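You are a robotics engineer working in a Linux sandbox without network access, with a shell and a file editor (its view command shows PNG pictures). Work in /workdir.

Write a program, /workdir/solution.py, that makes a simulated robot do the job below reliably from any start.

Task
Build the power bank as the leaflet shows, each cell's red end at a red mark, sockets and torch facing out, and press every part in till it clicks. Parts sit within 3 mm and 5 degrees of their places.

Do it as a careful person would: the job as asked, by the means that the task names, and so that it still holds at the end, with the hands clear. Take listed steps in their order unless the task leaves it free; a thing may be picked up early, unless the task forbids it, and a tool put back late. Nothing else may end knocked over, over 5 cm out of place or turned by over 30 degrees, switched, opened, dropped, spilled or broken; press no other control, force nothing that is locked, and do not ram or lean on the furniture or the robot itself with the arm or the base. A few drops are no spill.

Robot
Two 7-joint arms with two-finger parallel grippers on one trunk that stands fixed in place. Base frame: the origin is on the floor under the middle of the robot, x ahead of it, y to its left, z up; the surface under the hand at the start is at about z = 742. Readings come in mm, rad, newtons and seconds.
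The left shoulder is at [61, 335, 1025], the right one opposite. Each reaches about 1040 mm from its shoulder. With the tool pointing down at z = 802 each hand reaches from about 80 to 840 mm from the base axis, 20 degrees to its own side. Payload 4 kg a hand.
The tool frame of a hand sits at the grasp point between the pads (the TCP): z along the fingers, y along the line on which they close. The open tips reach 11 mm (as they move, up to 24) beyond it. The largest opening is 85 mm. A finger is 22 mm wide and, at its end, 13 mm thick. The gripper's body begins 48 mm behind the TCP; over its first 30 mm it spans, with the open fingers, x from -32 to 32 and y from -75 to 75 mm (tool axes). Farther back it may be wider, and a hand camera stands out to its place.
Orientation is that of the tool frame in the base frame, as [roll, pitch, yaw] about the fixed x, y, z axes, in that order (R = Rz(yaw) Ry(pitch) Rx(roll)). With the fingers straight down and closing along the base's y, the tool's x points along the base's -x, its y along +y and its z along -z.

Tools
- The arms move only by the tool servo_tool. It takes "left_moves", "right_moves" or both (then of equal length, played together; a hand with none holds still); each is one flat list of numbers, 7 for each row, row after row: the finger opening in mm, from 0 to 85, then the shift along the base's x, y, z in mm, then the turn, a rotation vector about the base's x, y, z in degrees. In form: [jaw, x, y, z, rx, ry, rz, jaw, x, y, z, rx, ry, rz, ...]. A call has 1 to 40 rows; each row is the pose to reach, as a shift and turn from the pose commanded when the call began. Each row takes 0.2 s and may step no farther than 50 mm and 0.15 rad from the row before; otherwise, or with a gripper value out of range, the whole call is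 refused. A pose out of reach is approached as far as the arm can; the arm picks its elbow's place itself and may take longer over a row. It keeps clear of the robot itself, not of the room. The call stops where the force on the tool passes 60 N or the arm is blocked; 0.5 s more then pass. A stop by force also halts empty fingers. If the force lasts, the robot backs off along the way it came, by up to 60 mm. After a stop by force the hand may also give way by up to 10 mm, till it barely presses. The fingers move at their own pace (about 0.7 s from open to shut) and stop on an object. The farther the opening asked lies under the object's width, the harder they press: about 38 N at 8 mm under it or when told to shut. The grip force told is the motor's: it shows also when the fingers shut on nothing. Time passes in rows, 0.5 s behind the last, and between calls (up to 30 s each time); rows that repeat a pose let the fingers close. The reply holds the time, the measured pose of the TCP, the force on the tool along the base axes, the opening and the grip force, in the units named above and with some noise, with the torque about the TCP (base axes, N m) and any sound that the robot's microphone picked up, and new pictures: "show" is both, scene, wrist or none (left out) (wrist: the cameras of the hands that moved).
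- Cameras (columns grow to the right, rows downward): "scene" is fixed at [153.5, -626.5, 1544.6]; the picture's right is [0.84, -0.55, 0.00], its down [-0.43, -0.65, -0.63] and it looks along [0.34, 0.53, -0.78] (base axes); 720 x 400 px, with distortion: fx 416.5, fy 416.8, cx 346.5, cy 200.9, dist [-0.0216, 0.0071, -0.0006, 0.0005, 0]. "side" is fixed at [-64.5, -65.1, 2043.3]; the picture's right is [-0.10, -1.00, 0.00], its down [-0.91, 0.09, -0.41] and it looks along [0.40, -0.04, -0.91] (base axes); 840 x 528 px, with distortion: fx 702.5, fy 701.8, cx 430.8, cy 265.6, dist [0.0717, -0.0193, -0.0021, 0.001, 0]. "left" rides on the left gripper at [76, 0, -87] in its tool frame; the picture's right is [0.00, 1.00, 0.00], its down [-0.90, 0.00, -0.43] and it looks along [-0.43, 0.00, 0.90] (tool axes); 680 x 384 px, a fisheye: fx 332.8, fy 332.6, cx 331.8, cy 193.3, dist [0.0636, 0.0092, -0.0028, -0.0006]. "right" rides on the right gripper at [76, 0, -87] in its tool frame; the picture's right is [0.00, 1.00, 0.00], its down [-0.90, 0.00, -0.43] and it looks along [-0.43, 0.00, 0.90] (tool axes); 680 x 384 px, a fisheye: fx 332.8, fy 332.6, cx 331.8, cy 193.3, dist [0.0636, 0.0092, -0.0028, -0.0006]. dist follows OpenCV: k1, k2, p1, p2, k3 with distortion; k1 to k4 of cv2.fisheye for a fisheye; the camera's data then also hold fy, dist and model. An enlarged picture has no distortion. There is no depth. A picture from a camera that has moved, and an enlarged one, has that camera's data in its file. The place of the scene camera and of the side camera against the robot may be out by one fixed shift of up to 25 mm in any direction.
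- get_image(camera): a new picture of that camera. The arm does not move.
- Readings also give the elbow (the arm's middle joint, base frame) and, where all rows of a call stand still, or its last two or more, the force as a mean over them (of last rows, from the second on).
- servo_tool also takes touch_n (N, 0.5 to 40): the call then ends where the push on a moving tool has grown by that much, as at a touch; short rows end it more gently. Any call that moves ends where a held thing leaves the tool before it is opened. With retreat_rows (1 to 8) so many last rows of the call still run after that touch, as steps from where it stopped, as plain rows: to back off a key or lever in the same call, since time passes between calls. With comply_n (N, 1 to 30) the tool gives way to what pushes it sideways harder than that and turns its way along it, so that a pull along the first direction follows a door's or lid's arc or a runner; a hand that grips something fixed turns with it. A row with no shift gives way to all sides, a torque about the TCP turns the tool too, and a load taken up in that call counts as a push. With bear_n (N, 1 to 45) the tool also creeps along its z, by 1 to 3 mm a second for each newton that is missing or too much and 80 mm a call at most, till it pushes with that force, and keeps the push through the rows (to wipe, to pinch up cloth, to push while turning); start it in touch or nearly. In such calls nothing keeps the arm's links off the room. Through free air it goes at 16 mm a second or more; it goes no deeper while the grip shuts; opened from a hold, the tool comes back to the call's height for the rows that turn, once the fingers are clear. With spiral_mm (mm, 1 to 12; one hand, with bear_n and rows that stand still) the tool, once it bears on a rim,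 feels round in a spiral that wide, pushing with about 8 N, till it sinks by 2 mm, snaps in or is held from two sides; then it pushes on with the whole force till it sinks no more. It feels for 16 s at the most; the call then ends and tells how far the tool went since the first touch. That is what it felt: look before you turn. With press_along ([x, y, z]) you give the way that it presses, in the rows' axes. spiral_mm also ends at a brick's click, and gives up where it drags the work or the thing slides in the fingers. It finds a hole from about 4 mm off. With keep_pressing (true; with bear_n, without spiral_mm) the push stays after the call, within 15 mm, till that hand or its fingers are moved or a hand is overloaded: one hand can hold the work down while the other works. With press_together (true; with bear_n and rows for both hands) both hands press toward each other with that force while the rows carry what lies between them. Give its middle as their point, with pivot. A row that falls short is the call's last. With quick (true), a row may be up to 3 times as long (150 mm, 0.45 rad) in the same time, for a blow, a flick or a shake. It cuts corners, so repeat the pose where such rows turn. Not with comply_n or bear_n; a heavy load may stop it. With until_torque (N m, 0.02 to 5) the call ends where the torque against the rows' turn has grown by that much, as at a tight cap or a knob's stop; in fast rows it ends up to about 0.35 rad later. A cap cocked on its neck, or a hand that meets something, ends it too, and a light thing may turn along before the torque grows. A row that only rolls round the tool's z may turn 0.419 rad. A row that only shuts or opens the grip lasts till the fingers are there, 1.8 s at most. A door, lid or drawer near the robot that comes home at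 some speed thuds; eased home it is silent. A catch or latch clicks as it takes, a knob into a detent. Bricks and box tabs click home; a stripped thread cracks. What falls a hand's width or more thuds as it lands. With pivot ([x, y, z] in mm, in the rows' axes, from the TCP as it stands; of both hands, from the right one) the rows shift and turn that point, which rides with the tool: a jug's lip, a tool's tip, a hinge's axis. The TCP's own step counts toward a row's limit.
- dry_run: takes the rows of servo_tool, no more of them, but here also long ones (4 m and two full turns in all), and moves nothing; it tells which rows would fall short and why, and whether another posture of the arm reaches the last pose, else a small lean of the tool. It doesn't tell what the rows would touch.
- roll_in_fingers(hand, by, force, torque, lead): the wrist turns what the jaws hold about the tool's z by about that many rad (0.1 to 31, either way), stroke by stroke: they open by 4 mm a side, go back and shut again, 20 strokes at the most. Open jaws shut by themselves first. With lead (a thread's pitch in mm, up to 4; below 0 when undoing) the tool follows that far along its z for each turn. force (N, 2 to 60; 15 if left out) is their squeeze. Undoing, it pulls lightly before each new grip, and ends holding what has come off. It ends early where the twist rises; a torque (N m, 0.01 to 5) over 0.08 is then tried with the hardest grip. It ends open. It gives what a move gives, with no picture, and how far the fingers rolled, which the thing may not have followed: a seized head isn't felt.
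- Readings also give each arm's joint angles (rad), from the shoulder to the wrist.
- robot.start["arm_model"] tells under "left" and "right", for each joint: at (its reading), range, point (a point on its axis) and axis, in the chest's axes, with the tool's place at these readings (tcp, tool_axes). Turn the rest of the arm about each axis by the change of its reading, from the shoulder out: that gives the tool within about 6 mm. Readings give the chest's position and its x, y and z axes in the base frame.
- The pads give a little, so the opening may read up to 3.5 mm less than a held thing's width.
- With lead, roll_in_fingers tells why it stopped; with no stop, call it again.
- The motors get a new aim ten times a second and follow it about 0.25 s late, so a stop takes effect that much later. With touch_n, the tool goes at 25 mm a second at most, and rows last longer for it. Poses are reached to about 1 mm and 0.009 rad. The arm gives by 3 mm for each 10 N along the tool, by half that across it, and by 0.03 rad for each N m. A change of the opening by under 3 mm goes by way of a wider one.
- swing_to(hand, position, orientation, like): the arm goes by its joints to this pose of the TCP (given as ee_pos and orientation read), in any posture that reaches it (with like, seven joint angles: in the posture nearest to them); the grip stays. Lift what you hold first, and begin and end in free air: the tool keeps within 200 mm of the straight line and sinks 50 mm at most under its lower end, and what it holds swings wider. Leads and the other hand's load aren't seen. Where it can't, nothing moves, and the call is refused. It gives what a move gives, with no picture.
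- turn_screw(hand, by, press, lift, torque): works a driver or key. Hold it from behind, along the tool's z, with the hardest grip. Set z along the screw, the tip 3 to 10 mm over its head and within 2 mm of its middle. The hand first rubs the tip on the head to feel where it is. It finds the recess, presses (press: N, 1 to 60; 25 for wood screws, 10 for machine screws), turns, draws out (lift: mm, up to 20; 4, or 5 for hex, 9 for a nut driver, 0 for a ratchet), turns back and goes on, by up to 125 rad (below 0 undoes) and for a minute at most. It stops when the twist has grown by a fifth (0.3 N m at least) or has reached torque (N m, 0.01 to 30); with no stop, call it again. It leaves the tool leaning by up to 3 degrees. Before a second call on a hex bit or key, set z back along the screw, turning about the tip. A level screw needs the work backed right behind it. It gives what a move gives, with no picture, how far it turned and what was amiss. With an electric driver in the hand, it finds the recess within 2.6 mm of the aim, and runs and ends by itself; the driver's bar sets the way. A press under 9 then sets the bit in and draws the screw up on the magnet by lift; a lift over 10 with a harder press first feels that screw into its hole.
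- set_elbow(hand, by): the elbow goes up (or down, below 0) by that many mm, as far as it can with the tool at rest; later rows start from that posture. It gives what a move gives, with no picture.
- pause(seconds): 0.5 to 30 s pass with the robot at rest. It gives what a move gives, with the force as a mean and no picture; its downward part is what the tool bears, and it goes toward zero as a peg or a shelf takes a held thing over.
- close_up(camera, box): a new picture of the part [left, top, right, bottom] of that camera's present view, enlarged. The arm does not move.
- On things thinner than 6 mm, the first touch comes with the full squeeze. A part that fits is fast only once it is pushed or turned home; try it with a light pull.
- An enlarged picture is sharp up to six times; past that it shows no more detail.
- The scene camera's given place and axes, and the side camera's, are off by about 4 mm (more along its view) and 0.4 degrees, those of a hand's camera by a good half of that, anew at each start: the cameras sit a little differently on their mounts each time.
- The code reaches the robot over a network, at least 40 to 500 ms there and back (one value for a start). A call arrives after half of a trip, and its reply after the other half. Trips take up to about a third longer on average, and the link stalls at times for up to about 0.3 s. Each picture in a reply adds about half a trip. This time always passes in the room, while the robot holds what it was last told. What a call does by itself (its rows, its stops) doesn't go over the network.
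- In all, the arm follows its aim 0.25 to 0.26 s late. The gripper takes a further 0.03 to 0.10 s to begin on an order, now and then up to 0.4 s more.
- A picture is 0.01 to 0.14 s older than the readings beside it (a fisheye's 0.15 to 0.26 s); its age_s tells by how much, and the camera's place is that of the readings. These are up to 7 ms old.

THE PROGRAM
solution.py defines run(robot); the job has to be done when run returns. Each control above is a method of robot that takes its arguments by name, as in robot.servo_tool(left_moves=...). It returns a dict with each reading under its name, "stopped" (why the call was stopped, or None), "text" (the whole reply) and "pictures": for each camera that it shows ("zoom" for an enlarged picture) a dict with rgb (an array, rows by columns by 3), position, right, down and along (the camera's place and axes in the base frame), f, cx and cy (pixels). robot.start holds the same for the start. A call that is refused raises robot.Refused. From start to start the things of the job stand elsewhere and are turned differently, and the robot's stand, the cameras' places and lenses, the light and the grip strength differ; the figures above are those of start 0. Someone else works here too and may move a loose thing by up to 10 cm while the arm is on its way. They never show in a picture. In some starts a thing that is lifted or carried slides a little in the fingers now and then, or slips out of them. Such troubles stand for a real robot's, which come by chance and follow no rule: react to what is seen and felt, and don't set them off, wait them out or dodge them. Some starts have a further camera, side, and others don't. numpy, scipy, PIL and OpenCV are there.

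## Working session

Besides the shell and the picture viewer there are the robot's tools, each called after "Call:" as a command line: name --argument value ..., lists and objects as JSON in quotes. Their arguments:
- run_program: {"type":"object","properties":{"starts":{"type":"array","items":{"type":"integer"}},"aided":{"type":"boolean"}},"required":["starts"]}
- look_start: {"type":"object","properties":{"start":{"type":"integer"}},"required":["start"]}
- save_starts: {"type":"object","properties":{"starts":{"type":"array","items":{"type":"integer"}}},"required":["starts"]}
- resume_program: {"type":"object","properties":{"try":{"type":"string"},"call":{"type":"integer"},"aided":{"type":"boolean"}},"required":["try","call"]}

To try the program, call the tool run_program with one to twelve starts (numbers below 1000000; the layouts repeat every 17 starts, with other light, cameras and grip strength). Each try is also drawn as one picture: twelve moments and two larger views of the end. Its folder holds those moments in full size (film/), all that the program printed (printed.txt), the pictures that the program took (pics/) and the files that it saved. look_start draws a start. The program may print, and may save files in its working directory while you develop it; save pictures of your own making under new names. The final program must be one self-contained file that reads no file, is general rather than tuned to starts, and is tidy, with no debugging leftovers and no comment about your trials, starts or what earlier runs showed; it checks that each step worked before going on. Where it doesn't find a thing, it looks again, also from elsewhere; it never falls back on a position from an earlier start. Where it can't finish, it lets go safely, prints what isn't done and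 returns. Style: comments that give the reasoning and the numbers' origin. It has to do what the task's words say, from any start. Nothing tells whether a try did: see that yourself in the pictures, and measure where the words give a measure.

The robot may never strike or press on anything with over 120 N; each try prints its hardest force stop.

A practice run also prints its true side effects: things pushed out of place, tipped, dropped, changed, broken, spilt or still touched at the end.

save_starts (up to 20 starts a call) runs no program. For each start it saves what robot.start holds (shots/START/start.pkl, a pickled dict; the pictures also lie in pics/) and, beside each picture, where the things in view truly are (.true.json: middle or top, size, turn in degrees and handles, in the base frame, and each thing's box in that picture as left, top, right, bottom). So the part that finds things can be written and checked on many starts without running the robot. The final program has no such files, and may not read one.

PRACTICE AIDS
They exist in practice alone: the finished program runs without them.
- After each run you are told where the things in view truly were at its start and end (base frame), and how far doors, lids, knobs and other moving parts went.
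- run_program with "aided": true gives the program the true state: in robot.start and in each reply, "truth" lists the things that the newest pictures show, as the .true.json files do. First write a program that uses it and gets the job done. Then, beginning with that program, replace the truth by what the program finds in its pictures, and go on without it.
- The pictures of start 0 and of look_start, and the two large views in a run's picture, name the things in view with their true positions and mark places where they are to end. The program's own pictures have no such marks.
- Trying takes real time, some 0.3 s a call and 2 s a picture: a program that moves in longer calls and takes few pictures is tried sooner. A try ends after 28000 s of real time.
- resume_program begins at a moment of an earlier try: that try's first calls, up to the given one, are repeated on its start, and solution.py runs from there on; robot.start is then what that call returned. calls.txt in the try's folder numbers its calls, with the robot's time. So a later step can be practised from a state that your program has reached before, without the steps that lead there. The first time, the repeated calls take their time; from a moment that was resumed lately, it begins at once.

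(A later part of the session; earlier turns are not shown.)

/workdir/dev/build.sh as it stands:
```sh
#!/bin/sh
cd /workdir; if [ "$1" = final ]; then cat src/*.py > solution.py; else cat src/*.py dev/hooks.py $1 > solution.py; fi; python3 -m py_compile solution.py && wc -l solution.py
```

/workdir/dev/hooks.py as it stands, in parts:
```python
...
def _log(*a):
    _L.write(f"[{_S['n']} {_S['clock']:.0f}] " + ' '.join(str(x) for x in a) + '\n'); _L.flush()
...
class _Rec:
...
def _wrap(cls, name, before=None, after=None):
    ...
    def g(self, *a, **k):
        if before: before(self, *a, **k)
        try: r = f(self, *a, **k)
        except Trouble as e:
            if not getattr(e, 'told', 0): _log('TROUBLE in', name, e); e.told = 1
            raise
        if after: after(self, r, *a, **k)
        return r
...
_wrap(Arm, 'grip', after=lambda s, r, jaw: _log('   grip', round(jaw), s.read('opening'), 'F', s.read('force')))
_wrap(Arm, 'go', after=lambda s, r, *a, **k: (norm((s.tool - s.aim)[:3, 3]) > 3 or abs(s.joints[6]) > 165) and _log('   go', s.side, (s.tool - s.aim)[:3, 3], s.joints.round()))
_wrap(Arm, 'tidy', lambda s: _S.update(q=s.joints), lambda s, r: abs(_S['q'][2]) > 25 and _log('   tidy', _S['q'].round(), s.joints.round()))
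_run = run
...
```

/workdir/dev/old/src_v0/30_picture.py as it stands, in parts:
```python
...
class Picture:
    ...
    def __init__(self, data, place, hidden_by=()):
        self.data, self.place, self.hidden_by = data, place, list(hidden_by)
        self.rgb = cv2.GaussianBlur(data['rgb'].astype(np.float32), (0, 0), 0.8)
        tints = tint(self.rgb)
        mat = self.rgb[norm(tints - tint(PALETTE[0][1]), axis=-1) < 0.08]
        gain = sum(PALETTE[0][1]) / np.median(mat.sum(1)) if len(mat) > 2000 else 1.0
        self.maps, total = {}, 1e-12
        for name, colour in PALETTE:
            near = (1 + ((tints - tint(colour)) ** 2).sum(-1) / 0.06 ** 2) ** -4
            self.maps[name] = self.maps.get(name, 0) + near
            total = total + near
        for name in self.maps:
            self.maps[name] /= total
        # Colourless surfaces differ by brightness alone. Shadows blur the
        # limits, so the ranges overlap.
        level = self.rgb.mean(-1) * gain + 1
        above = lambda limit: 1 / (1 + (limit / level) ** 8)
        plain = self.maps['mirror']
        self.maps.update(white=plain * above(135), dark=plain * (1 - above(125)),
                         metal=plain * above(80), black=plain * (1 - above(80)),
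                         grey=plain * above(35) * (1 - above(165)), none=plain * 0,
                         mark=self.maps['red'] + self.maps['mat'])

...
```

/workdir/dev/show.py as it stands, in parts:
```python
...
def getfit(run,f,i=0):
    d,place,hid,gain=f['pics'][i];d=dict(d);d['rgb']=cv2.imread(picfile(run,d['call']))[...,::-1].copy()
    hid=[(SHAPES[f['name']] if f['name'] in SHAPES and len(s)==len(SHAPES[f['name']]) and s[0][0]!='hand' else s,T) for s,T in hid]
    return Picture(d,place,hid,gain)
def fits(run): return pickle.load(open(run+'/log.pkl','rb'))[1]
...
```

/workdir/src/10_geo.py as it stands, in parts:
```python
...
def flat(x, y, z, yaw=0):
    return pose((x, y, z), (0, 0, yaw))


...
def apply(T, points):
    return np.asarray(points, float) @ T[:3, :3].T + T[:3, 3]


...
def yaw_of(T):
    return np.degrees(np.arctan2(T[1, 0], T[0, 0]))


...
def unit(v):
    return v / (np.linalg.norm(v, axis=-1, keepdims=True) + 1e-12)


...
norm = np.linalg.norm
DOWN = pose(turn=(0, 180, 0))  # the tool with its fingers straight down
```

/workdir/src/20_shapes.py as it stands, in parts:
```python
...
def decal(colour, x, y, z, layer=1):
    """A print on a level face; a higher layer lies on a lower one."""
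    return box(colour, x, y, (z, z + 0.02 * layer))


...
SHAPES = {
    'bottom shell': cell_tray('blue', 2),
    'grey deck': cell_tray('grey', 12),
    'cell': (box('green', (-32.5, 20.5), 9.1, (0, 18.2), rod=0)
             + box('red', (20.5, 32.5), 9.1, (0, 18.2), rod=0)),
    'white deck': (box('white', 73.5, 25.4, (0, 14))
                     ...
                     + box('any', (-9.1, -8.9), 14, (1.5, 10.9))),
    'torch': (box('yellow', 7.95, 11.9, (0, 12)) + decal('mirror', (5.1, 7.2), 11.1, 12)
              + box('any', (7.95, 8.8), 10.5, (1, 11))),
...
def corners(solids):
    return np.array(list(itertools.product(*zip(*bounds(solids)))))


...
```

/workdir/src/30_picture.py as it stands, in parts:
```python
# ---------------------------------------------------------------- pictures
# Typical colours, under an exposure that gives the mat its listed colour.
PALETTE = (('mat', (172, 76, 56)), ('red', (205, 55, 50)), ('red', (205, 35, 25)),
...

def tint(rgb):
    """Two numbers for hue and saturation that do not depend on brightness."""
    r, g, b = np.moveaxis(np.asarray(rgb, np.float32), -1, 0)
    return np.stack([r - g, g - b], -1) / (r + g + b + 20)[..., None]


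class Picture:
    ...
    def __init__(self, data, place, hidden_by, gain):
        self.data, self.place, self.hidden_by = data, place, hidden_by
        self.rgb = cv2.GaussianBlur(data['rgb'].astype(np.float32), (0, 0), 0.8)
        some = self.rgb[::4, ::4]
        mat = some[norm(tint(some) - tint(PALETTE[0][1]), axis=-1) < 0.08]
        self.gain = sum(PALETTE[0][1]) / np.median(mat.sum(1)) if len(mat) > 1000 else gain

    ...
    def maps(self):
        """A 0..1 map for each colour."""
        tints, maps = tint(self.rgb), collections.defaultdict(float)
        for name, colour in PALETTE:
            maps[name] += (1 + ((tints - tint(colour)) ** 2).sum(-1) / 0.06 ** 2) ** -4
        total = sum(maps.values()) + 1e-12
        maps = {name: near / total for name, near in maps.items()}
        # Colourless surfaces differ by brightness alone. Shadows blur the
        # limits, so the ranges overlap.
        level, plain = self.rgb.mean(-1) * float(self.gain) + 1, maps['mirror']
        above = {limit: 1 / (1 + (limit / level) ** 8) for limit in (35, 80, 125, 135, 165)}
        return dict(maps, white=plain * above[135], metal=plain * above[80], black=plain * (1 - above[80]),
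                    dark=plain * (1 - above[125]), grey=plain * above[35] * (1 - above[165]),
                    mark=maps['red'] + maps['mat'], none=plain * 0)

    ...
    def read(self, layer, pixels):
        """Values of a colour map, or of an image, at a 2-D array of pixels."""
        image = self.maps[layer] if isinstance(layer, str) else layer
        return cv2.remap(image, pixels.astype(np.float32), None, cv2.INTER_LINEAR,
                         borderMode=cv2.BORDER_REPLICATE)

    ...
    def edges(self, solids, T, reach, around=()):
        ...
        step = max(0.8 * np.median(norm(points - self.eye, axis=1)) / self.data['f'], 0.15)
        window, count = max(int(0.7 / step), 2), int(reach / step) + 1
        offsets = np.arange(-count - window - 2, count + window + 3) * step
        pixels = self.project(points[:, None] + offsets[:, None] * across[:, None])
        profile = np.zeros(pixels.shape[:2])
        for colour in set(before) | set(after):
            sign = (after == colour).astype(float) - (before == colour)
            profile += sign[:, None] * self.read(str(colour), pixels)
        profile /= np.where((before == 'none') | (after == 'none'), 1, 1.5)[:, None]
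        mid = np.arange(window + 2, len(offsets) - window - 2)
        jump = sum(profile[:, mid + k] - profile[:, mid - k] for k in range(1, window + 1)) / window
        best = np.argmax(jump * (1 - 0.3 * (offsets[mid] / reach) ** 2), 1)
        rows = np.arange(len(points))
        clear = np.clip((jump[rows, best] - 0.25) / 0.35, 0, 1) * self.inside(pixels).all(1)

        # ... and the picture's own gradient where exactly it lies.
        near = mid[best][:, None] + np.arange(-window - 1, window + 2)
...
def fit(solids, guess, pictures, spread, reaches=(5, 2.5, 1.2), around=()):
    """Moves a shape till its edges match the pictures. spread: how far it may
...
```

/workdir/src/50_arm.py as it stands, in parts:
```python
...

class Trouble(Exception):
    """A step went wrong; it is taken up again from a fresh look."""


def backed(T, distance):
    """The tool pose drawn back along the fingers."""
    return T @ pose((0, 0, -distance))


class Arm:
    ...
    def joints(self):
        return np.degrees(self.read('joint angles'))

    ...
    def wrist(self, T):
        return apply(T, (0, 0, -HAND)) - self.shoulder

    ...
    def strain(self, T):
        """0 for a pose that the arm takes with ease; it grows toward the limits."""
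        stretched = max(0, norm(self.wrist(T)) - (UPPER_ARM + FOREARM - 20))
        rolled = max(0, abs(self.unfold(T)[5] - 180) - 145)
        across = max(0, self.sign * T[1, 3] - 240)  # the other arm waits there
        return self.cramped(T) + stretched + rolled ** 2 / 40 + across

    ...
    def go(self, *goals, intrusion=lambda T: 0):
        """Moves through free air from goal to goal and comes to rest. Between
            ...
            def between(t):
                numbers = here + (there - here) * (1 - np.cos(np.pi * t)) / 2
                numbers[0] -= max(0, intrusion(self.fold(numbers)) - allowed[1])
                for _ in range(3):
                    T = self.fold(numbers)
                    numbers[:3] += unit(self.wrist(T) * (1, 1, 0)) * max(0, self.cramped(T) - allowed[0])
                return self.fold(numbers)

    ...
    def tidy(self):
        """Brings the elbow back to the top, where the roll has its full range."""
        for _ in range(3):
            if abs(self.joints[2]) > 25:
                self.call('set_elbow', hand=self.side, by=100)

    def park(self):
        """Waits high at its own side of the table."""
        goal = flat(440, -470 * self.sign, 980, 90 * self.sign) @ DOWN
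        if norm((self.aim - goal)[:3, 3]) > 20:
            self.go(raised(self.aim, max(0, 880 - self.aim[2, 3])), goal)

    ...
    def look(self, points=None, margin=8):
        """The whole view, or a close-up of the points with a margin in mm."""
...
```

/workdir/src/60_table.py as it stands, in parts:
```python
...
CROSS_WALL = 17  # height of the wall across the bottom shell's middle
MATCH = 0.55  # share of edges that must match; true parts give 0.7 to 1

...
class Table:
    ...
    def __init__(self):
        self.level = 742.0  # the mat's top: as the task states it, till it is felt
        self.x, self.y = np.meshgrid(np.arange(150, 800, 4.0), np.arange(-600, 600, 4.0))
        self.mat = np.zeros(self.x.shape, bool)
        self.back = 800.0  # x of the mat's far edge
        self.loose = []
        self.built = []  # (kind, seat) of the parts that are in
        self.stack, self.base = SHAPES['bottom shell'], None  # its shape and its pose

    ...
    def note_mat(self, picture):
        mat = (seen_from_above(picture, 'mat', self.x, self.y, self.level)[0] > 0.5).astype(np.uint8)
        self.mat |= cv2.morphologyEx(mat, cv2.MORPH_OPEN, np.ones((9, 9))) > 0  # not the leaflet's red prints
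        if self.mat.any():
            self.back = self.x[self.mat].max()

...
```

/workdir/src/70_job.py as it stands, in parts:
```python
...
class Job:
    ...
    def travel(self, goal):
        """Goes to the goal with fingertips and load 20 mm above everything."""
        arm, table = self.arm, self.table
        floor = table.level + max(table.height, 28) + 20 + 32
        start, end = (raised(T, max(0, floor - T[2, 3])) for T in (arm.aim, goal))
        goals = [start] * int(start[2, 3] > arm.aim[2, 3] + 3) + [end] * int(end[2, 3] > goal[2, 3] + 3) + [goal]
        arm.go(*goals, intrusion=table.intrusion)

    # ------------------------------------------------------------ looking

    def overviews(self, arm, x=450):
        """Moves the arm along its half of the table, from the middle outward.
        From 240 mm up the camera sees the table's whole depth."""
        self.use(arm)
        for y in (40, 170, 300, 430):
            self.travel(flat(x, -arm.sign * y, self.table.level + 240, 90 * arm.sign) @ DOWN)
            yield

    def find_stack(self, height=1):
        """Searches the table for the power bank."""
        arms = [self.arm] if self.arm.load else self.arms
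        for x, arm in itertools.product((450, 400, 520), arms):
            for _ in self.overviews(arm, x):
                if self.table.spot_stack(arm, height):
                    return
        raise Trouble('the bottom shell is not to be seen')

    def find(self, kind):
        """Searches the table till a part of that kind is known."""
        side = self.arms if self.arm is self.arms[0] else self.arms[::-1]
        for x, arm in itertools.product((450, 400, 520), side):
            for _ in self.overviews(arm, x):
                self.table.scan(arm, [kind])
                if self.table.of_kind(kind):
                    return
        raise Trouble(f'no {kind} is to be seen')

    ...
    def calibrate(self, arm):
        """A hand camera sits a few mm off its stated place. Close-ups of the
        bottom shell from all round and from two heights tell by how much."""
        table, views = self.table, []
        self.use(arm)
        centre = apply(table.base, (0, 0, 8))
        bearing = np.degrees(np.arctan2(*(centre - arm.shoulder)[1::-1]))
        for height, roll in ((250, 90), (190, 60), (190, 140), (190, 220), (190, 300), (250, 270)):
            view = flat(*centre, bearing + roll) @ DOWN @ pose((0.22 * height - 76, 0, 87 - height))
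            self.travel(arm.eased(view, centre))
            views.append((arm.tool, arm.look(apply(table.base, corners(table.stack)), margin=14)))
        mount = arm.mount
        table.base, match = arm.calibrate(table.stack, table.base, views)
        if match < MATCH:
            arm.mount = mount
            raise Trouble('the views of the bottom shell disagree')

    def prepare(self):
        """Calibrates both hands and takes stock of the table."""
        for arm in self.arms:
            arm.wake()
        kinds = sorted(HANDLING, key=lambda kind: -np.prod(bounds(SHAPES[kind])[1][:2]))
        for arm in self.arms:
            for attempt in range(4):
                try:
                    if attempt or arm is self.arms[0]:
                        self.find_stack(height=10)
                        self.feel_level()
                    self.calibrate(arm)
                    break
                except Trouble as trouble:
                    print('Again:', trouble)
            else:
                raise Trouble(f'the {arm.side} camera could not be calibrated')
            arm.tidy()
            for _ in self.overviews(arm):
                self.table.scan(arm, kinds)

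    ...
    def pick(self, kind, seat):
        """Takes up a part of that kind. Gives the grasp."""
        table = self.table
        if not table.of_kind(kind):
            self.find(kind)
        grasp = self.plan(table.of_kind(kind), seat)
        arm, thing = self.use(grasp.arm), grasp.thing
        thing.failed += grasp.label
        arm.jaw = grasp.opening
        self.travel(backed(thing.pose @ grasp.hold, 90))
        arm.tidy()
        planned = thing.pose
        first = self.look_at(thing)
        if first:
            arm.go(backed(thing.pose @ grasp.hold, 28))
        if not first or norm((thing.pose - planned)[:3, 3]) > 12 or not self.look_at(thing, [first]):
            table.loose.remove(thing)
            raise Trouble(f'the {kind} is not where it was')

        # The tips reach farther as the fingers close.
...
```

```bash
cd /workdir && python3 - <<'E'
s=open('/workdir/src/30_picture.py').read()
a=s.index('# Typical colours');b=s.index('def tint')
s=s[:a]+'''# Typical colours, under an exposure that gives the mat its listed colour. The
# later tones of a colour are those of side faces, which mirror the red mat.
PALETTE = {'mat': [(172, 76, 56)],
           'red': [(205, 55, 50), (205, 35, 25)],
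           'orange': [(236, 113, 47), (255, 155, 68), (135, 52, 18)],
           'yellow': [(225, 180, 25), (165, 112, 25)],
           'green': [(80, 144, 88), (40, 110, 60)],
           'blue': [(56, 76, 132), (44, 31, 45)],
           'cyan': [(72, 162, 205)],
           'plain': [(120, 120, 118), (62, 44, 38)]}


'''+s[b:]
s=s.replace("PALETTE[0][1]","PALETTE['mat'][0]")
s=s.replace('''        tints, maps = tint(self.rgb), collections.defaultdict(float)
        for name, colour in PALETTE:
            maps[name] += (1 + ((tints - tint(colour)) ** 2).sum(-1) / 0.06 ** 2) ** -4
''','''        tints = tint(self.rgb)
        maps = {name: sum((1 + ((tints - tint(tone)) ** 2).sum(-1) / 0.06 ** 2) ** -4 for tone in tones)
                for name, tones in PALETTE.items()}
''').replace("maps['mirror']","maps['plain']").replace("(35, 80, 125, 135, 165)","(35, 80, 115, 125, 165)").replace("above[135]","above[115]").replace("none=plain * 0","none=0.4 * maps['mat']")
s=s.replace("profile /= np.where((before == 'none') | (after == 'none'), 1, 1.5)","profile /= np.where((before == 'none') | (after == 'none'), 1.1, 1.5)")
open('/workdir/src/30_picture.py','w').write(s)
s=open('/workdir/src/20_shapes.py').read()
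s=s.replace("decal('mirror'","decal('plain'")
open('/workdir/src/20_shapes.py','w').write(s)
E
cat > tmp/c.py <<'E'
import sys;sys.path[:0]=['dev']
from show import *
run='runs/015_start105';F=fits(run)
for f in F[:26]:
    if f['m']<.1: continue
    p=getfit(run,f);g=f['guess'].copy();g[2,3]=742
    print(f['pics'][0][0]['call'],g[:2,3],round(yaw_of(g)),end=' | ')
    for re in ((7,4,2,1.2),(7,5,3,2,1.2)):
        T,m=fit(SHAPES[f['name']],g,[p],(6,6,4,.1,.1,10),re);print(T[:3,3].round(1),round(yaw_of(T),1),round(m,2),end=' | ')
    print()
E
python3 tmp/c.py
```

```text
13 [346.    24.92] -96 | [348.3  22.2 744.6] -98.2 0.9 | [348.3  22.2 744.6] -98.2 0.9 | 
13 [346.    24.92] 84 | [348.3  22.2 744.5] 81.9 0.63 | [348.3  22.2 744.6] 81.9 0.63 | 
42 [312.   -38.42] -100 | [312.4 -39.4 744.8] -99.2 0.95 | [312.4 -39.4 744.8] -99.2 0.95 | 
42 [312.   -38.42] 80 | [312.5 -39.4 744.8] 80.8 0.61 | [312.5 -39.4 744.8] 80.8 0.61 | 
47 [312. -38.] -100 | [313.2 -39.8 744.8] -99.2 0.94 | [313.2 -39.8 744.9] -99.2 0.94 | 
47 [312. -38.] 80 | [313.2 -39.7 744.6] 80.8 0.62 | [313.2 -39.7 744.6] 80.8 0.62 | 
76 [308.   -37.58] -100 | [312.7 -39.7 744.7] -99.2 0.95 | [312.6 -39.7 744.7] -99.2 0.95 | 
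76 [308.   -37.58] 80 | [312.7 -39.7 744.7] 80.9 0.61 | [312.7 -39.7 744.7] 80.8 0.61 | 
81 [318. -12.] 72 | [317.3 -14.4 745.2] 80.8 0.48 | [317.3 -14.4 745.2] 80.8 0.48 | 
81 [318. -12.] -108 | [317.4 -14.5 745.4] -99.2 0.42 | [317.4 -14.5 745.4] -99.2 0.42 | 
97 [316.   -16.77] 76 | [319.6 -14.  744.9] 80.7 0.52 | [319.6 -14.  744.9] 80.7 0.52 | 
97 [316.   -16.77] -104 | [320.6  -7.6 744.6] -99.3 0.37 | [320.6  -7.6 744.6] -99.3 0.37 | 
102 [320.   -20.23] 76 | [320.  -11.  747.1] 80.8 0.45 | [319.7 -11.6 746.2] 80.8 0.42 | 
102 [320.   -20.23] -104 | [316.9 -27.8 745.1] -99.2 0.44 | [316.9 -27.7 745.1] -99.2 0.44 | 
114 [310.   -38.09] -100 | [312.7 -39.5 744.3] -99.2 0.96 | [312.7 -39.5 744.3] -99.2 0.96 | 
114 [310.   -38.09] 80 | [312.7 -39.5 744.3] 80.8 0.61 | [312.7 -39.5 744.3] 80.8 0.61 | 
119 [310. -32.] -100 | [313.1 -39.8 745.7] -99.2 0.92 | [313.1 -39.8 745.7] -99.2 0.92 | 
119 [310. -32.] 80 | [313.1 -39.8 745.6] 80.8 0.63 | [313.1 -39.8 745.6] 80.8 0.63 | 
148 [310.   -38.64] -100 | [312.8 -39.7 744.9] -99.3 0.95 | [312.8 -39.7 744.9] -99.3 0.95 | 
148 [310.   -38.64] 80 | [312.8 -39.7 744.9] 80.8 0.61 | [312.8 -39.7 744.9] 80.8 0.61 | 
153 [312. -34.] -100 | [313.4 -39.5 745.2] -99.3 0.95 | [313.4 -39.5 745.3] -99.3 0.95 | 
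153 [312. -34.] 80 | [313.4 -39.5 745.1] 80.8 0.63 | [313.4 -39.5 745.1] 80.8 0.63 | 
```

```bash
cd /workdir && python3 - <<'E'
def sub(f,*pairs):
    s=open(f).read()
    for a,b in pairs:
        assert a in s,a
        s=s.replace(a,b)
    open(f,'w').write(s)
open('dev/sub.py','w').write('''def sub(f,*pairs):
    s=open(f).read()
    for a,b in pairs:
        assert a in s,a
        s=s.replace(a,b)
    open(f,'w').write(s)
def between(f,a,b,new):
    s=open(f).read();i=s.index(a);j=s.index(b,i) if b else len(s)
    open(f,'w').write(s[:i]+new+s[j:])
''')
sub('src/50_arm.py',
('''        for _ in range(3):
            if abs(self.joints[2]) > 25:
                self.call''','''        for _ in range(3):
            sideways = np.cross((0, 0, 1), unit(self.wrist(self.aim) * (1, 1, 0)))
            if abs((self.read('elbow') - self.shoulder) @ sideways) > 70:
                self.call'''),
('''        goal = flat(440, -470 * self.sign, 980, 90 * self.sign) @ DOWN''','''        goal = flat(460, PARKING[self.side], 980, 90 * self.sign) @ DOWN'''),
('''        across = max(0, self.sign * T[1, 3] - 240)  # the other arm waits there
''','''        other = PARKING['left' if self.side == 'right' else 'right']
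        across = max(0, self.sign * (T[1, 3] - other) + 190)
'''),
('''

class Trouble''','''PARKING = {'left': 360, 'right': -450}  # y; a wall stands left of the table


class Trouble'''))
sub('src/60_table.py',
("MATCH = 0.55  # share of edges that must match; true parts give 0.7 to 1","MATCH = 0.66  # share of edges that must match; true parts give about 0.9"),
("        self.back = 800.0  # x of the mat's far edge\n","        self.back = self.left = 800.0  # x of the mat's far edge, y of its left one\n"),
("            self.back = self.x[self.mat].max()","            self.back, self.left = self.x[self.mat].max(), self.y[self.mat].max()"))
sub('src/70_job.py',
('''        for y in (40, 170, 300, 430):
            self.travel(flat(x, -arm.sign * y, self.table.level + 240, 90 * arm.sign) @ DOWN)
''','''        for y in -arm.sign * np.array([40, 170, 300, 430]):
            y = min(y, self.table.left + 80)  # the wall is 300 mm beyond the mat
            self.travel(flat(x, y, self.table.level + 240, 90 * arm.sign) @ DOWN)
'''),
('''        arm.go(*goals, intrusion=table.intrusion)
''','''        arm.go(*goals, intrusion=table.intrusion)
        arm.tidy()
'''),
('''        self.travel(backed(thing.pose @ grasp.hold, 90))
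        arm.tidy()
''','''        self.travel(backed(thing.pose @ grasp.hold, 90))
'''),
('''            views.append((arm.tool, arm.look(apply(table.base, corners(table.stack)), margin=14)))
''','''            picture = arm.look(apply(table.base, corners(table.stack)), margin=14)
            if fit(table.stack, table.base, [picture], (6, 6, 4, 0.3, 0.3, 3), (7, 4, 2, 1.2))[1] < MATCH:
                raise Trouble('the bottom shell is not where it was')
            views.append((arm.tool, picture))
'''),
("self.find_stack(height=10)","self.find_stack(height=4)"),
('''            arm.tidy()
            for _ in self.overviews''','''            for _ in self.overviews'''),
('''        arm.tidy()
        self.table.scan''','''        self.table.scan'''))
sub('dev/hooks.py',
("""_wrap(Arm, 'tidy', lambda s: _S.update(q=s.joints), lambda s, r: abs(_S['q'][2]) > 25 and _log('   tidy', _S['q'].round(), s.joints.round()))""",
"""_wrap(Arm, 'tidy', lambda s: _S.update(q=s.joints, n1=_S['n'], e=s.read('elbow')), lambda s, r: _S['n'] > _S['n1'] and _log('   tidy', _S['n'] - _S['n1'], _S['q'].round(), s.joints.round(), _S['e'].round()))"""),
("(norm((s.tool - s.aim)[:3, 3]) > 3 or abs(s.joints[6]) > 165) and _log('   go', s.side, (s.tool - s.aim)[:3, 3], s.joints.round())","(norm((s.tool - s.aim)[:3, 3]) > 3 or abs(s.joints[6]) > 165 or norm(s.read('force')) > 5) and _log('   go', s.side, (s.tool - s.aim)[:3, 3], s.joints.round(), 'F', s.read('force'))"))
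E
dev/build.sh
```

```text
1318 solution.py
```

Call:
run_program --starts '[0,105]' --aided true

```text
start 0: the program ran to its end; ended at 1270 s after 764 calls; force stops 0; side effects: none; picture: runs/016_start0/film.png
truly, at the start (base frame, mm): blue bottom shell middle [385.0, -175.0, 751.0], turned -150.0 degrees; green cell middle [398.0, 325.0, 749.0], turned -3.0 degrees; green cell middle [467.0, 191.0, 755.0], turned 77.0 degrees; green cell middle [522.0, 180.0, 758.0], turned 148.0 degrees; green cell middle [629.0, 131.0, 751.0], turned -113.0 degrees; grey cell deck middle [510.0, -110.0, 756.0], turned -90.0 degrees; green cell middle [365.0, 139.0, 757.0], turned -28.0 degrees; green cell middle [424.0, 111.0, 755.0], turned -103.0 degrees; green cell middle [473.0, 100.0, 755.0], turned -103.0 degrees; green cell middle [521.0, 89.0, 755.0], turned 77.0 degrees; white board deck middle [596.0, -121.0, 751.0], turned -89.0 degrees; green charger board middle [392.0, -451.0, 747.0], turned -134.0 degrees; black socket block middle [482.0, -447.0, 747.0], turned 51.0 degrees; yellow torch middle [503.0, -214.0, 748.0], turned -10.0 degrees; charge display middle [338.0, -269.0, 747.0], turned -103.0 degrees; blue top shell middle [494.0, -336.0, 752.0], turned 158.0 degrees
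truly, at the end (base frame, mm): blue bottom shell middle [381.0, -165.0, 751.0], turned -147.0 degrees; green cell middle [417.0, -155.0, 776.0], turned -146.0 degrees; green cell middle [405.0, -137.0, 776.0], turned -147.0 degrees; green cell middle [357.0, -194.0, 754.0], turned -146.0 degrees; green cell middle [357.0, -194.0, 776.0], turned -146.0 degrees; grey cell deck middle [381.0, -165.0, 768.0], turned -147.0 degrees; green cell middle [345.0, -175.0, 776.0], turned -147.0 degrees; green cell middle [405.0, -137.0, 754.0], turned -148.0 degrees; green cell middle [417.0, -156.0, 754.0], turned -148.0 degrees; green cell middle [345.0, -175.0, 754.0], turned -147.0 degrees; white board deck middle [381.0, -165.0, 786.0], turned -147.0 degrees; green charger board middle [381.0, -165.0, 794.0], turned -147.0 degrees; black socket block middle [430.0, -133.0, 794.0], turned -146.0 degrees; yellow torch middle [330.0, -198.0, 795.0], turned -145.0 degrees; charge display middle [348.0, -267.0, 747.0], turned -90.0 degrees; blue top shell middle [494.0, -336.0, 752.0], turned 158.0 degrees
Again: the cell is not where it was
Again: the grey deck is not where it was
Again: the display has moved in the fingers
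Again: the display has moved in the fingers
Again: the display has moved in the fingers
Again: the display has moved in the fingers
Again: the display has moved in the fingers
Again: the display has moved in the fingers
Again: the display has moved in the fingers
Again: the display has moved in the fingers
Not done, as the display could not be put in: display, top shell, button

start 105: the program ran to its end; ended at 1334 s after 739 calls; force stops 0; side effects: none; picture: runs/016_start105/film.png
truly, at the start (base frame, mm): blue bottom shell middle [350.0, 22.0, 751.0], turned -98.0 degrees; green cell middle [330.0, 296.0, 755.0], turned -98.0 degrees; green cell middle [380.0, 290.0, 755.0], turned 82.0 degrees; green cell middle [444.0, 276.0, 758.0], turned 127.0 degrees; green cell middle [567.0, 181.0, 751.0], turned 32.0 degrees; grey cell deck middle [457.0, -2.0, 756.0], turned -111.0 degrees; green cell middle [319.0, 207.0, 755.0], turned -98.0 degrees; green cell middle [387.0, 180.0, 755.0], turned 57.0 degrees; green cell middle [444.0, 113.0, 751.0], turned -4.0 degrees; green cell middle [467.0, 187.0, 755.0], turned 82.0 degrees; white board deck middle [568.0, 28.0, 751.0], turned -91.0 degrees; green charger board middle [339.0, -304.0, 747.0], turned 9.0 degrees; black socket block middle [275.0, 89.0, 747.0], turned 126.0 degrees; yellow torch middle [409.0, -112.0, 748.0], turned 26.0 degrees; charge display middle [417.0, -248.0, 747.0], turned -151.0 degrees; blue top shell middle [641.0, -241.0, 751.0], turned 39.0 degrees
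truly, at the end (base frame, mm): blue bottom shell middle [344.0, 24.0, 751.0], turned -98.0 degrees; green cell middle [350.0, -13.0, 776.0], turned -99.0 degrees; green cell middle [328.0, -10.0, 776.0], turned -98.0 degrees; green cell middle [360.0, 57.0, 776.0], turned -98.0 degrees; green cell middle [350.0, -13.0, 754.0], turned -98.0 degrees; grey cell deck middle [344.0, 24.0, 768.0], turned -98.0 degrees; green cell middle [360.0, 57.0, 754.0], turned -99.0 degrees; green cell middle [328.0, -10.0, 754.0], turned -98.0 degrees; green cell middle [338.0, 61.0, 754.0], turned -98.0 degrees; green cell middle [338.0, 61.0, 776.0], turned -98.0 degrees; white board deck middle [344.0, 24.0, 786.0], turned -98.0 degrees; green charger board middle [344.0, 24.0, 794.0], turned -99.0 degrees; black socket block middle [352.0, 82.0, 794.0], turned -98.0 degrees; yellow torch middle [335.0, -35.0, 795.0], turned -99.0 degrees; charge display middle [341.0, 6.0, 799.0], turned -99.0 degrees; blue top shell middle [344.0, 24.0, 799.0], turned -99.0 degrees
Again: the grey deck is not where it was
Again: the part slipped out of the fingers
Again: the part slipped out of the fingers
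Again: the fingers met something beside the cell
Again: the part slipped out of the fingers
Again: the button has moved in the fingers
The power bank is built.
```

```bash
cd /workdir; cut -c1-170 runs/016_start105/trace.txt | grep -v "fit" | awk 'NR<14 || /grey deck/{f=1} /===== grey/{g=1} g' | head -150
```

```text
[262 496] ===== grey deck (0, 0, 12) due 0
[262 496] pick
[262 496]   plan 0.0 left [(0, 0), ('left', 0)]  open 63 [457.05  -1.96 741.63] y-111.3 t0.3 tool [  0.18   0.28 288.51]
[268 503] TROUBLE in pick the grey deck is not where it was
[268 503] recover
[274 512] pick
[274 512]   plan 0.0 left [(0, 0), ('left', 0)]  open 63 [475.96  46.99 741.94] y-112.0 t0.3 tool [  0.22  -0.17 282.33]
[283 524]    settle 1.2 n 1 [ 1.01 -0.15 -0.4 ] [0.06 0.08 0.09]
[284 526]    feel 4 free tool-goal [ 0.71  0.57 -0.3 ] z 770.4 F [-0.3  0.3  0.1]
[285 528]    grip 0 51.0 F [0.2 0.5 0.5]
[286 530] carry
[293 536] place
[294 539]    settle 0.7 n 0 [ 0.39  0.34 -0.33] [ 0.37 -0.12 -0.07]
[295 540]    feel 3 free tool-goal [-0.11  0.34  0.37] z 787.6 F [ 0.3 -1.4  0.5]
[295 540]    settle 0.5 n 0 [-0.11  0.34  0.37] [ 0.19 -0.15 -0.01]
[296 544]    HEARD snap
[296 544]    feel 9 touch tool-goal [-0.01  0.04  8.57] z 782.3 F [-0.2  0.   0.1]
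[296 544] let_go
[297 545]    grip 58 58.4 F [ 0.3 -0.1 -0.3]
[298 546] verify
[301 549] ===== cell (-35.5, -11, 24.8) due 0
[301 549] pick
[301 549]   plan 0.0 left [(0, 0), ('left', 0)]  open 30 [468.09 185.83 746.76] y82.5 t2.8 tool [-2.73  0.36 99.5 ]
[303 561]    tidy 1 [ -6.  33. -33. 104.  19.  48.  62.] [ 16.  29.  -1. 105.  -4.  46.  84.] [ 284.  362. 1379.]
[308 566]    settle 1.2 n 0 [ 0.52 -0.29  1.66] [-0.26 -0.17 -0.03]
[309 569]    feel 4 free tool-goal [-0.32 -0.31  0.9 ] z 777.3 F [ 0.   0.7 -1. ]
[310 570]    grip 0 18.6 F [-0.1 -0.2 -0.6]
[311 572] carry
[314 583]    tidy 2 [ 82.  36.  53. 114. -38.  49. -90.] [  61.   29.   21.  113.  -15.   41. -113.] [ 100.   78. 1362.]
[318 587] place
[321 592]    settle 0.7 n 2 [-0.03 -0.09  0.1 ] [ 0.29 -0.24  0.22]
[322 594]    feel 3 touch tool-goal [0.17 0.01 4.8 ] z 804.4 F [-1.  -0.8  0.6]
[322 594] let_go
[323 596]    grip 26 25.1 F [ 0.5 -0.2 -0.6]
[324 597] press_home
[325 598]    settle 1 n 0 [ 0.38 -0.16  0.5 ] [ 0.06  0.37 -0.44]
[326 604]    HEARD snap
[326 604]    feel 9 touch tool-goal [0.78 0.34 9.  ] z 809.3 F [-0.9 -0.2  1.7]
[327 606]   left 0.5
[327 606] verify
[330 609] ===== cell (-35.5, 11, 24.8) due 0
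[330 609] pick
[330 609]   plan 0.0 left [(0, 0), ('left', 0)]  open 30 [380.27 290.94 746.18] y81.4 t3.6 tool [ 3.56 -0.54 91.64]
[337 624]    settle 1.2 n 1 [-0.18  0.22 -0.31] [0.15 0.19 0.1 ]
[338 627]    feel 4 free tool-goal [-0.71  0.06  0.23] z 775.5 F [-0.7  1.1  0. ]
[339 628]    grip 0 18.8 F [ 0.1 -0.7  0.1]
[340 630] carry
[341 634]    STOPPED stopped in row 17 (left hand): the held thing left the tool; the commanded pose is now the measured one
[341 634] TROUBLE in go the part slipped out of the fingers
[341 634] recover
[347 640] pick
[347 640]   plan 0.0 left [(0, 0), ('left', 0)]  open 30 [443.25 277.16 748.85] y125.7 t5.4 tool [  4.35   3.13 136.36]
[353 648]    settle 1.2 n 0 [-0.13  0.05  0.66] [ 0.43  0.06 -0.23]
[354 651]    feel 4 free tool-goal [ 0.04  1.   -0.79] z 777.0 F [ 0.5 -0.5 -0.9]
[355 652]    grip 0 18.6 F [-0.6 -0.5 -0.4]
[356 654] carry
[357 658]    STOPPED stopped in row 21 (left hand): the held thing left the tool; the commanded pose is now the measured one
[357 658] TROUBLE in go the part slipped out of the fingers
[357 658] recover
[363 665] pick
[363 665]   plan 0.0 left [(0, 0), ('left', 0)]  open 30 [405.42 113.46 735.89] y-169.7 t0.3 tool [ -0.06   0.31 222.02]
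[370 674]    settle 1.2 n 1 [0.37 0.34 0.03] [ 0.23 -0.09 -0.04]
[371 677]    feel 4 free tool-goal [-0.04  0.11 -0.03] z 770.7 F [-0.5 -0.1  0.3]
[372 679]    grip 0 18.5 F [-0.1 -0.5  1.1]
[373 680] carry
[375 686]    tidy 1 [  68.   33.   35.  110.  -26.   45. -100.] [  61.   31.   24.  110.  -18.   43. -108.] [ 152.  116. 1377.]
[379 689] place
[380 692]    settle 0.7 n 0 [ 0.07  0.57 -0.59] [-0.1   0.11 -0.2 ]
[381 693]    feel 3 touch tool-goal [ 0.07  0.07 13.91] z 811.0 F [ 0.3 -0.7  0.3]
[381 693] let_go
[382 694]    grip 26 25.0 F [ 0.4 -0.4  0.7]
[383 696] press_home
[385 699]    settle 1 n 1 [-0.37 -0.14  0.2 ] [ 0.61 -0.19 -0.12]
[386 702]    feel 9 touch tool-goal [ 0.13 -0.44 18.3 ] z 818.6 F [-0.8  0.   2.1]
[387 708]    HEARD snap
[387 708]    feel 15 touch tool-goal [ 0.63  0.86 11.8 ] z 809.1 F [0.3 0.9 2.3]
[388 709]   left 0.3000000000000682
[388 709] verify
[391 712] ===== cell (35.5, -11, 24.8) due 0
[391 712] pick
[391 712]   plan 20.8 left [(0, 16), ('left', 0)]  open 24 [354.64 284.73 745.87] y95.9 t5.0 tool [ -4.99  -0.52 101.37]
[398 727]    settle 1.2 n 1 [-0.23 -0.47  0.28] [ 0.05 -0.43  0.26]
[399 730]    feel 4 touch tool-goal [-0.08  0.8   9.22] z 787.1 F [ 0.1 -0.1  1.8]
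[399 730] TROUBLE in pick the fingers met something beside the cell
[399 730] recover
[403 735] pick
[403 735]   plan 24.6 left [(90, 0), ('left', 180)] interim open 77 [331.15 298.33 746.42] y-99.5 t4.6 tool [  4.51  -0.76 182.09]
[410 746]    settle 1.2 n 1 [-0.69 -0.57  0.9 ] [ 0.21 -0.03 -0.18]
[411 748]    feel 4 free tool-goal [-0.51 -0.52 -0.51] z 766.6 F [ 0.4 -0.6  0.2]
[412 750]    grip 0 65.4 F [ 0.2 -0.7 -1. ]
[413 752] put_down
[415 759]    feel 3 touch tool-goal [-0.83 -0.25  4.61] z 763.8 F [-1.1  0.2  1.3]
[415 759] let_go
[416 760]    grip 72 73.4 F [ 0.2  0.1 -0.1]
[417 762] pick
[417 762]   plan 0.0 left [(0, 0), ('left', 180)]  open 30 [354.17 283.69 746.78] y94.6 t3.9 tool [ -3.84  -0.31 278.48]
[423 772]    settle 1.2 n 0 [ 0.05  0.73 -0.31] [-0.13  0.31  0.09]
[424 776]    feel 4 free tool-goal [ 0.76 -0.04 -0.45] z 775.8 F [ 0.9 -0.2  0. ]
[425 777]    grip 0 18.2 F [ 0.6 -0.3  1.3]
[426 778] carry
[429 790]    tidy 1 [ 30.  34. -28. 108.  23.  44.  28.] [ 36.  32. -20. 108.  16.  42.  34.] [ 265.  218. 1376.]
[433 794] place
[435 797]    settle 0.7 n 1 [-0.   -0.09  0.03] [-0.1  -0.22  0.14]
[436 799]    feel 3 touch tool-goal [-0.    0.31 12.13] z 811.8 F [0.4 0.6 0.9]
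[436 799] let_go
[437 800]    grip 25 25.2 F [-0.5 -0.5 -0.6]
[438 802] press_home
[441 806]    settle 1 n 2 [-0.28 -0.51  0.  ] [ 0.21 -0.13  0.15]
[442 809]    feel 9 touch tool-goal [ 1.22  0.69 18.2 ] z 818.5 F [-0.7  0.6  1. ]
[443 812]    feel 15 touch tool-goal [ 0.62 -0.41 21.  ] z 818.3 F [-0.7  1.4  2.9]
[444 818]    HEARD snap
[444 818]    feel 22 touch tool-goal [ 0.72 -1.71 15.1 ] z 808.9 F [ 0.  -1.4  3.6]
[445 820]   left 0.10000000000002274
[445 820] verify
[448 823] ===== cell (35.5, 11, 24.8) due 0
[448 823] pick
[448 823]   plan 0.0 left [(0, 0), ('left', 0)]  open 30 [557.19 263.64 740.31] y-97.1 t0.3 tool [ -0.26   0.03 269.94]
[455 839]    settle 1.2 n 1 [-0.66  0.56  0.23] [ 0.18 -0.06 -0.13]
[456 842]    feel 4 free tool-goal [-1.21  1.28 -1.23] z 769.5 F [0.6 0.2 0.2]
[457 843]    grip 0 18.1 F [ 0.3  0.2 -0.5]
[458 844] carry
[459 848]    STOPPED stopped in row 15 (left hand): the held thing left the tool; the commanded pose is now the measured one
[459 848] TROUBLE in go the part slipped out of the fingers
[459 848] recover
[463 852] pick
[463 852] find
[464 855]    go left [2.4 2.1 1.3] [  57.   29.   33.   84.  -16.   72. -112.] F [ 0.4 -0.8  0. ]
[470 860]   plan 0.0 left [(0, 0), ('left', 0)]  open 30 [432.11 109.54 739.05] y-108.1 t4.2 tool [  3.98  -1.3  285.59]
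[471 862]    go left [ 1.81  2.39 -0.33] [ 53.  32.  28. 104. -14.  48. -92.] F [-0.9  0.1 -0.5]
[480 873]    settle 1.2 n 4 [ 0.66 -0.23 -0.24] [ 0.02 -0.16  0.02]
[481 876]    feel 4 free tool-goal [ 0.7   0.09 -0.03] z 772.3 F [0.9 0.  0.4]
[482 877]    grip 0 18.3 F [-0.2 -0.2 -0.1]
[483 879] carry
[488 885] place
[489 887]    settle 0.7 n 0 [0.07 0.09 0.39] [ 0.07 -0.04 -0.17]
[490 889]    feel 3 touch tool-goal [ 1.17 -0.31 11.89] z 810.5 F [ 0.2 -1.1  0.1]
[490 889] let_go
[491 890]    grip 25 25.0 F [-0.2  0.1  0.3]
[492 892] press_home
[494 895]    settle 1 n 1 [-0.33  0.12  0.5 ] [ 0.27 -0.13  0.54]
[495 900]    HEARD snap
[495 900]    feel 9 touch tool-goal [-0.43  0.32  8.7 ] z 809.0 F [0.  0.2 1.4]
[496 902]   left 0.20000000000004547
[496 902] verify
[499 904] ===== white deck (0, 0, 34) due 0
[499 904] pick
[499 904]   plan 0.0 left [(0, 0), ('left', 0)]  open 63 [567.89  26.9  740.15] y-91.4 t0.4 tool [  0.35  -0.19 299.51]
[506 915]    settle 1.2 n 1 [-0.26  0.2   0.4 ] [-0.41  0.   -0.14]
[507 918]    feel 4 free tool-goal [ 0.01 -0.55 -0.6 ] z 764.3 F [ 0.5 -0.1 -0.2]
[508 919]    grip 0 51.2 F [-1.3 -0.7 -0.5]
```

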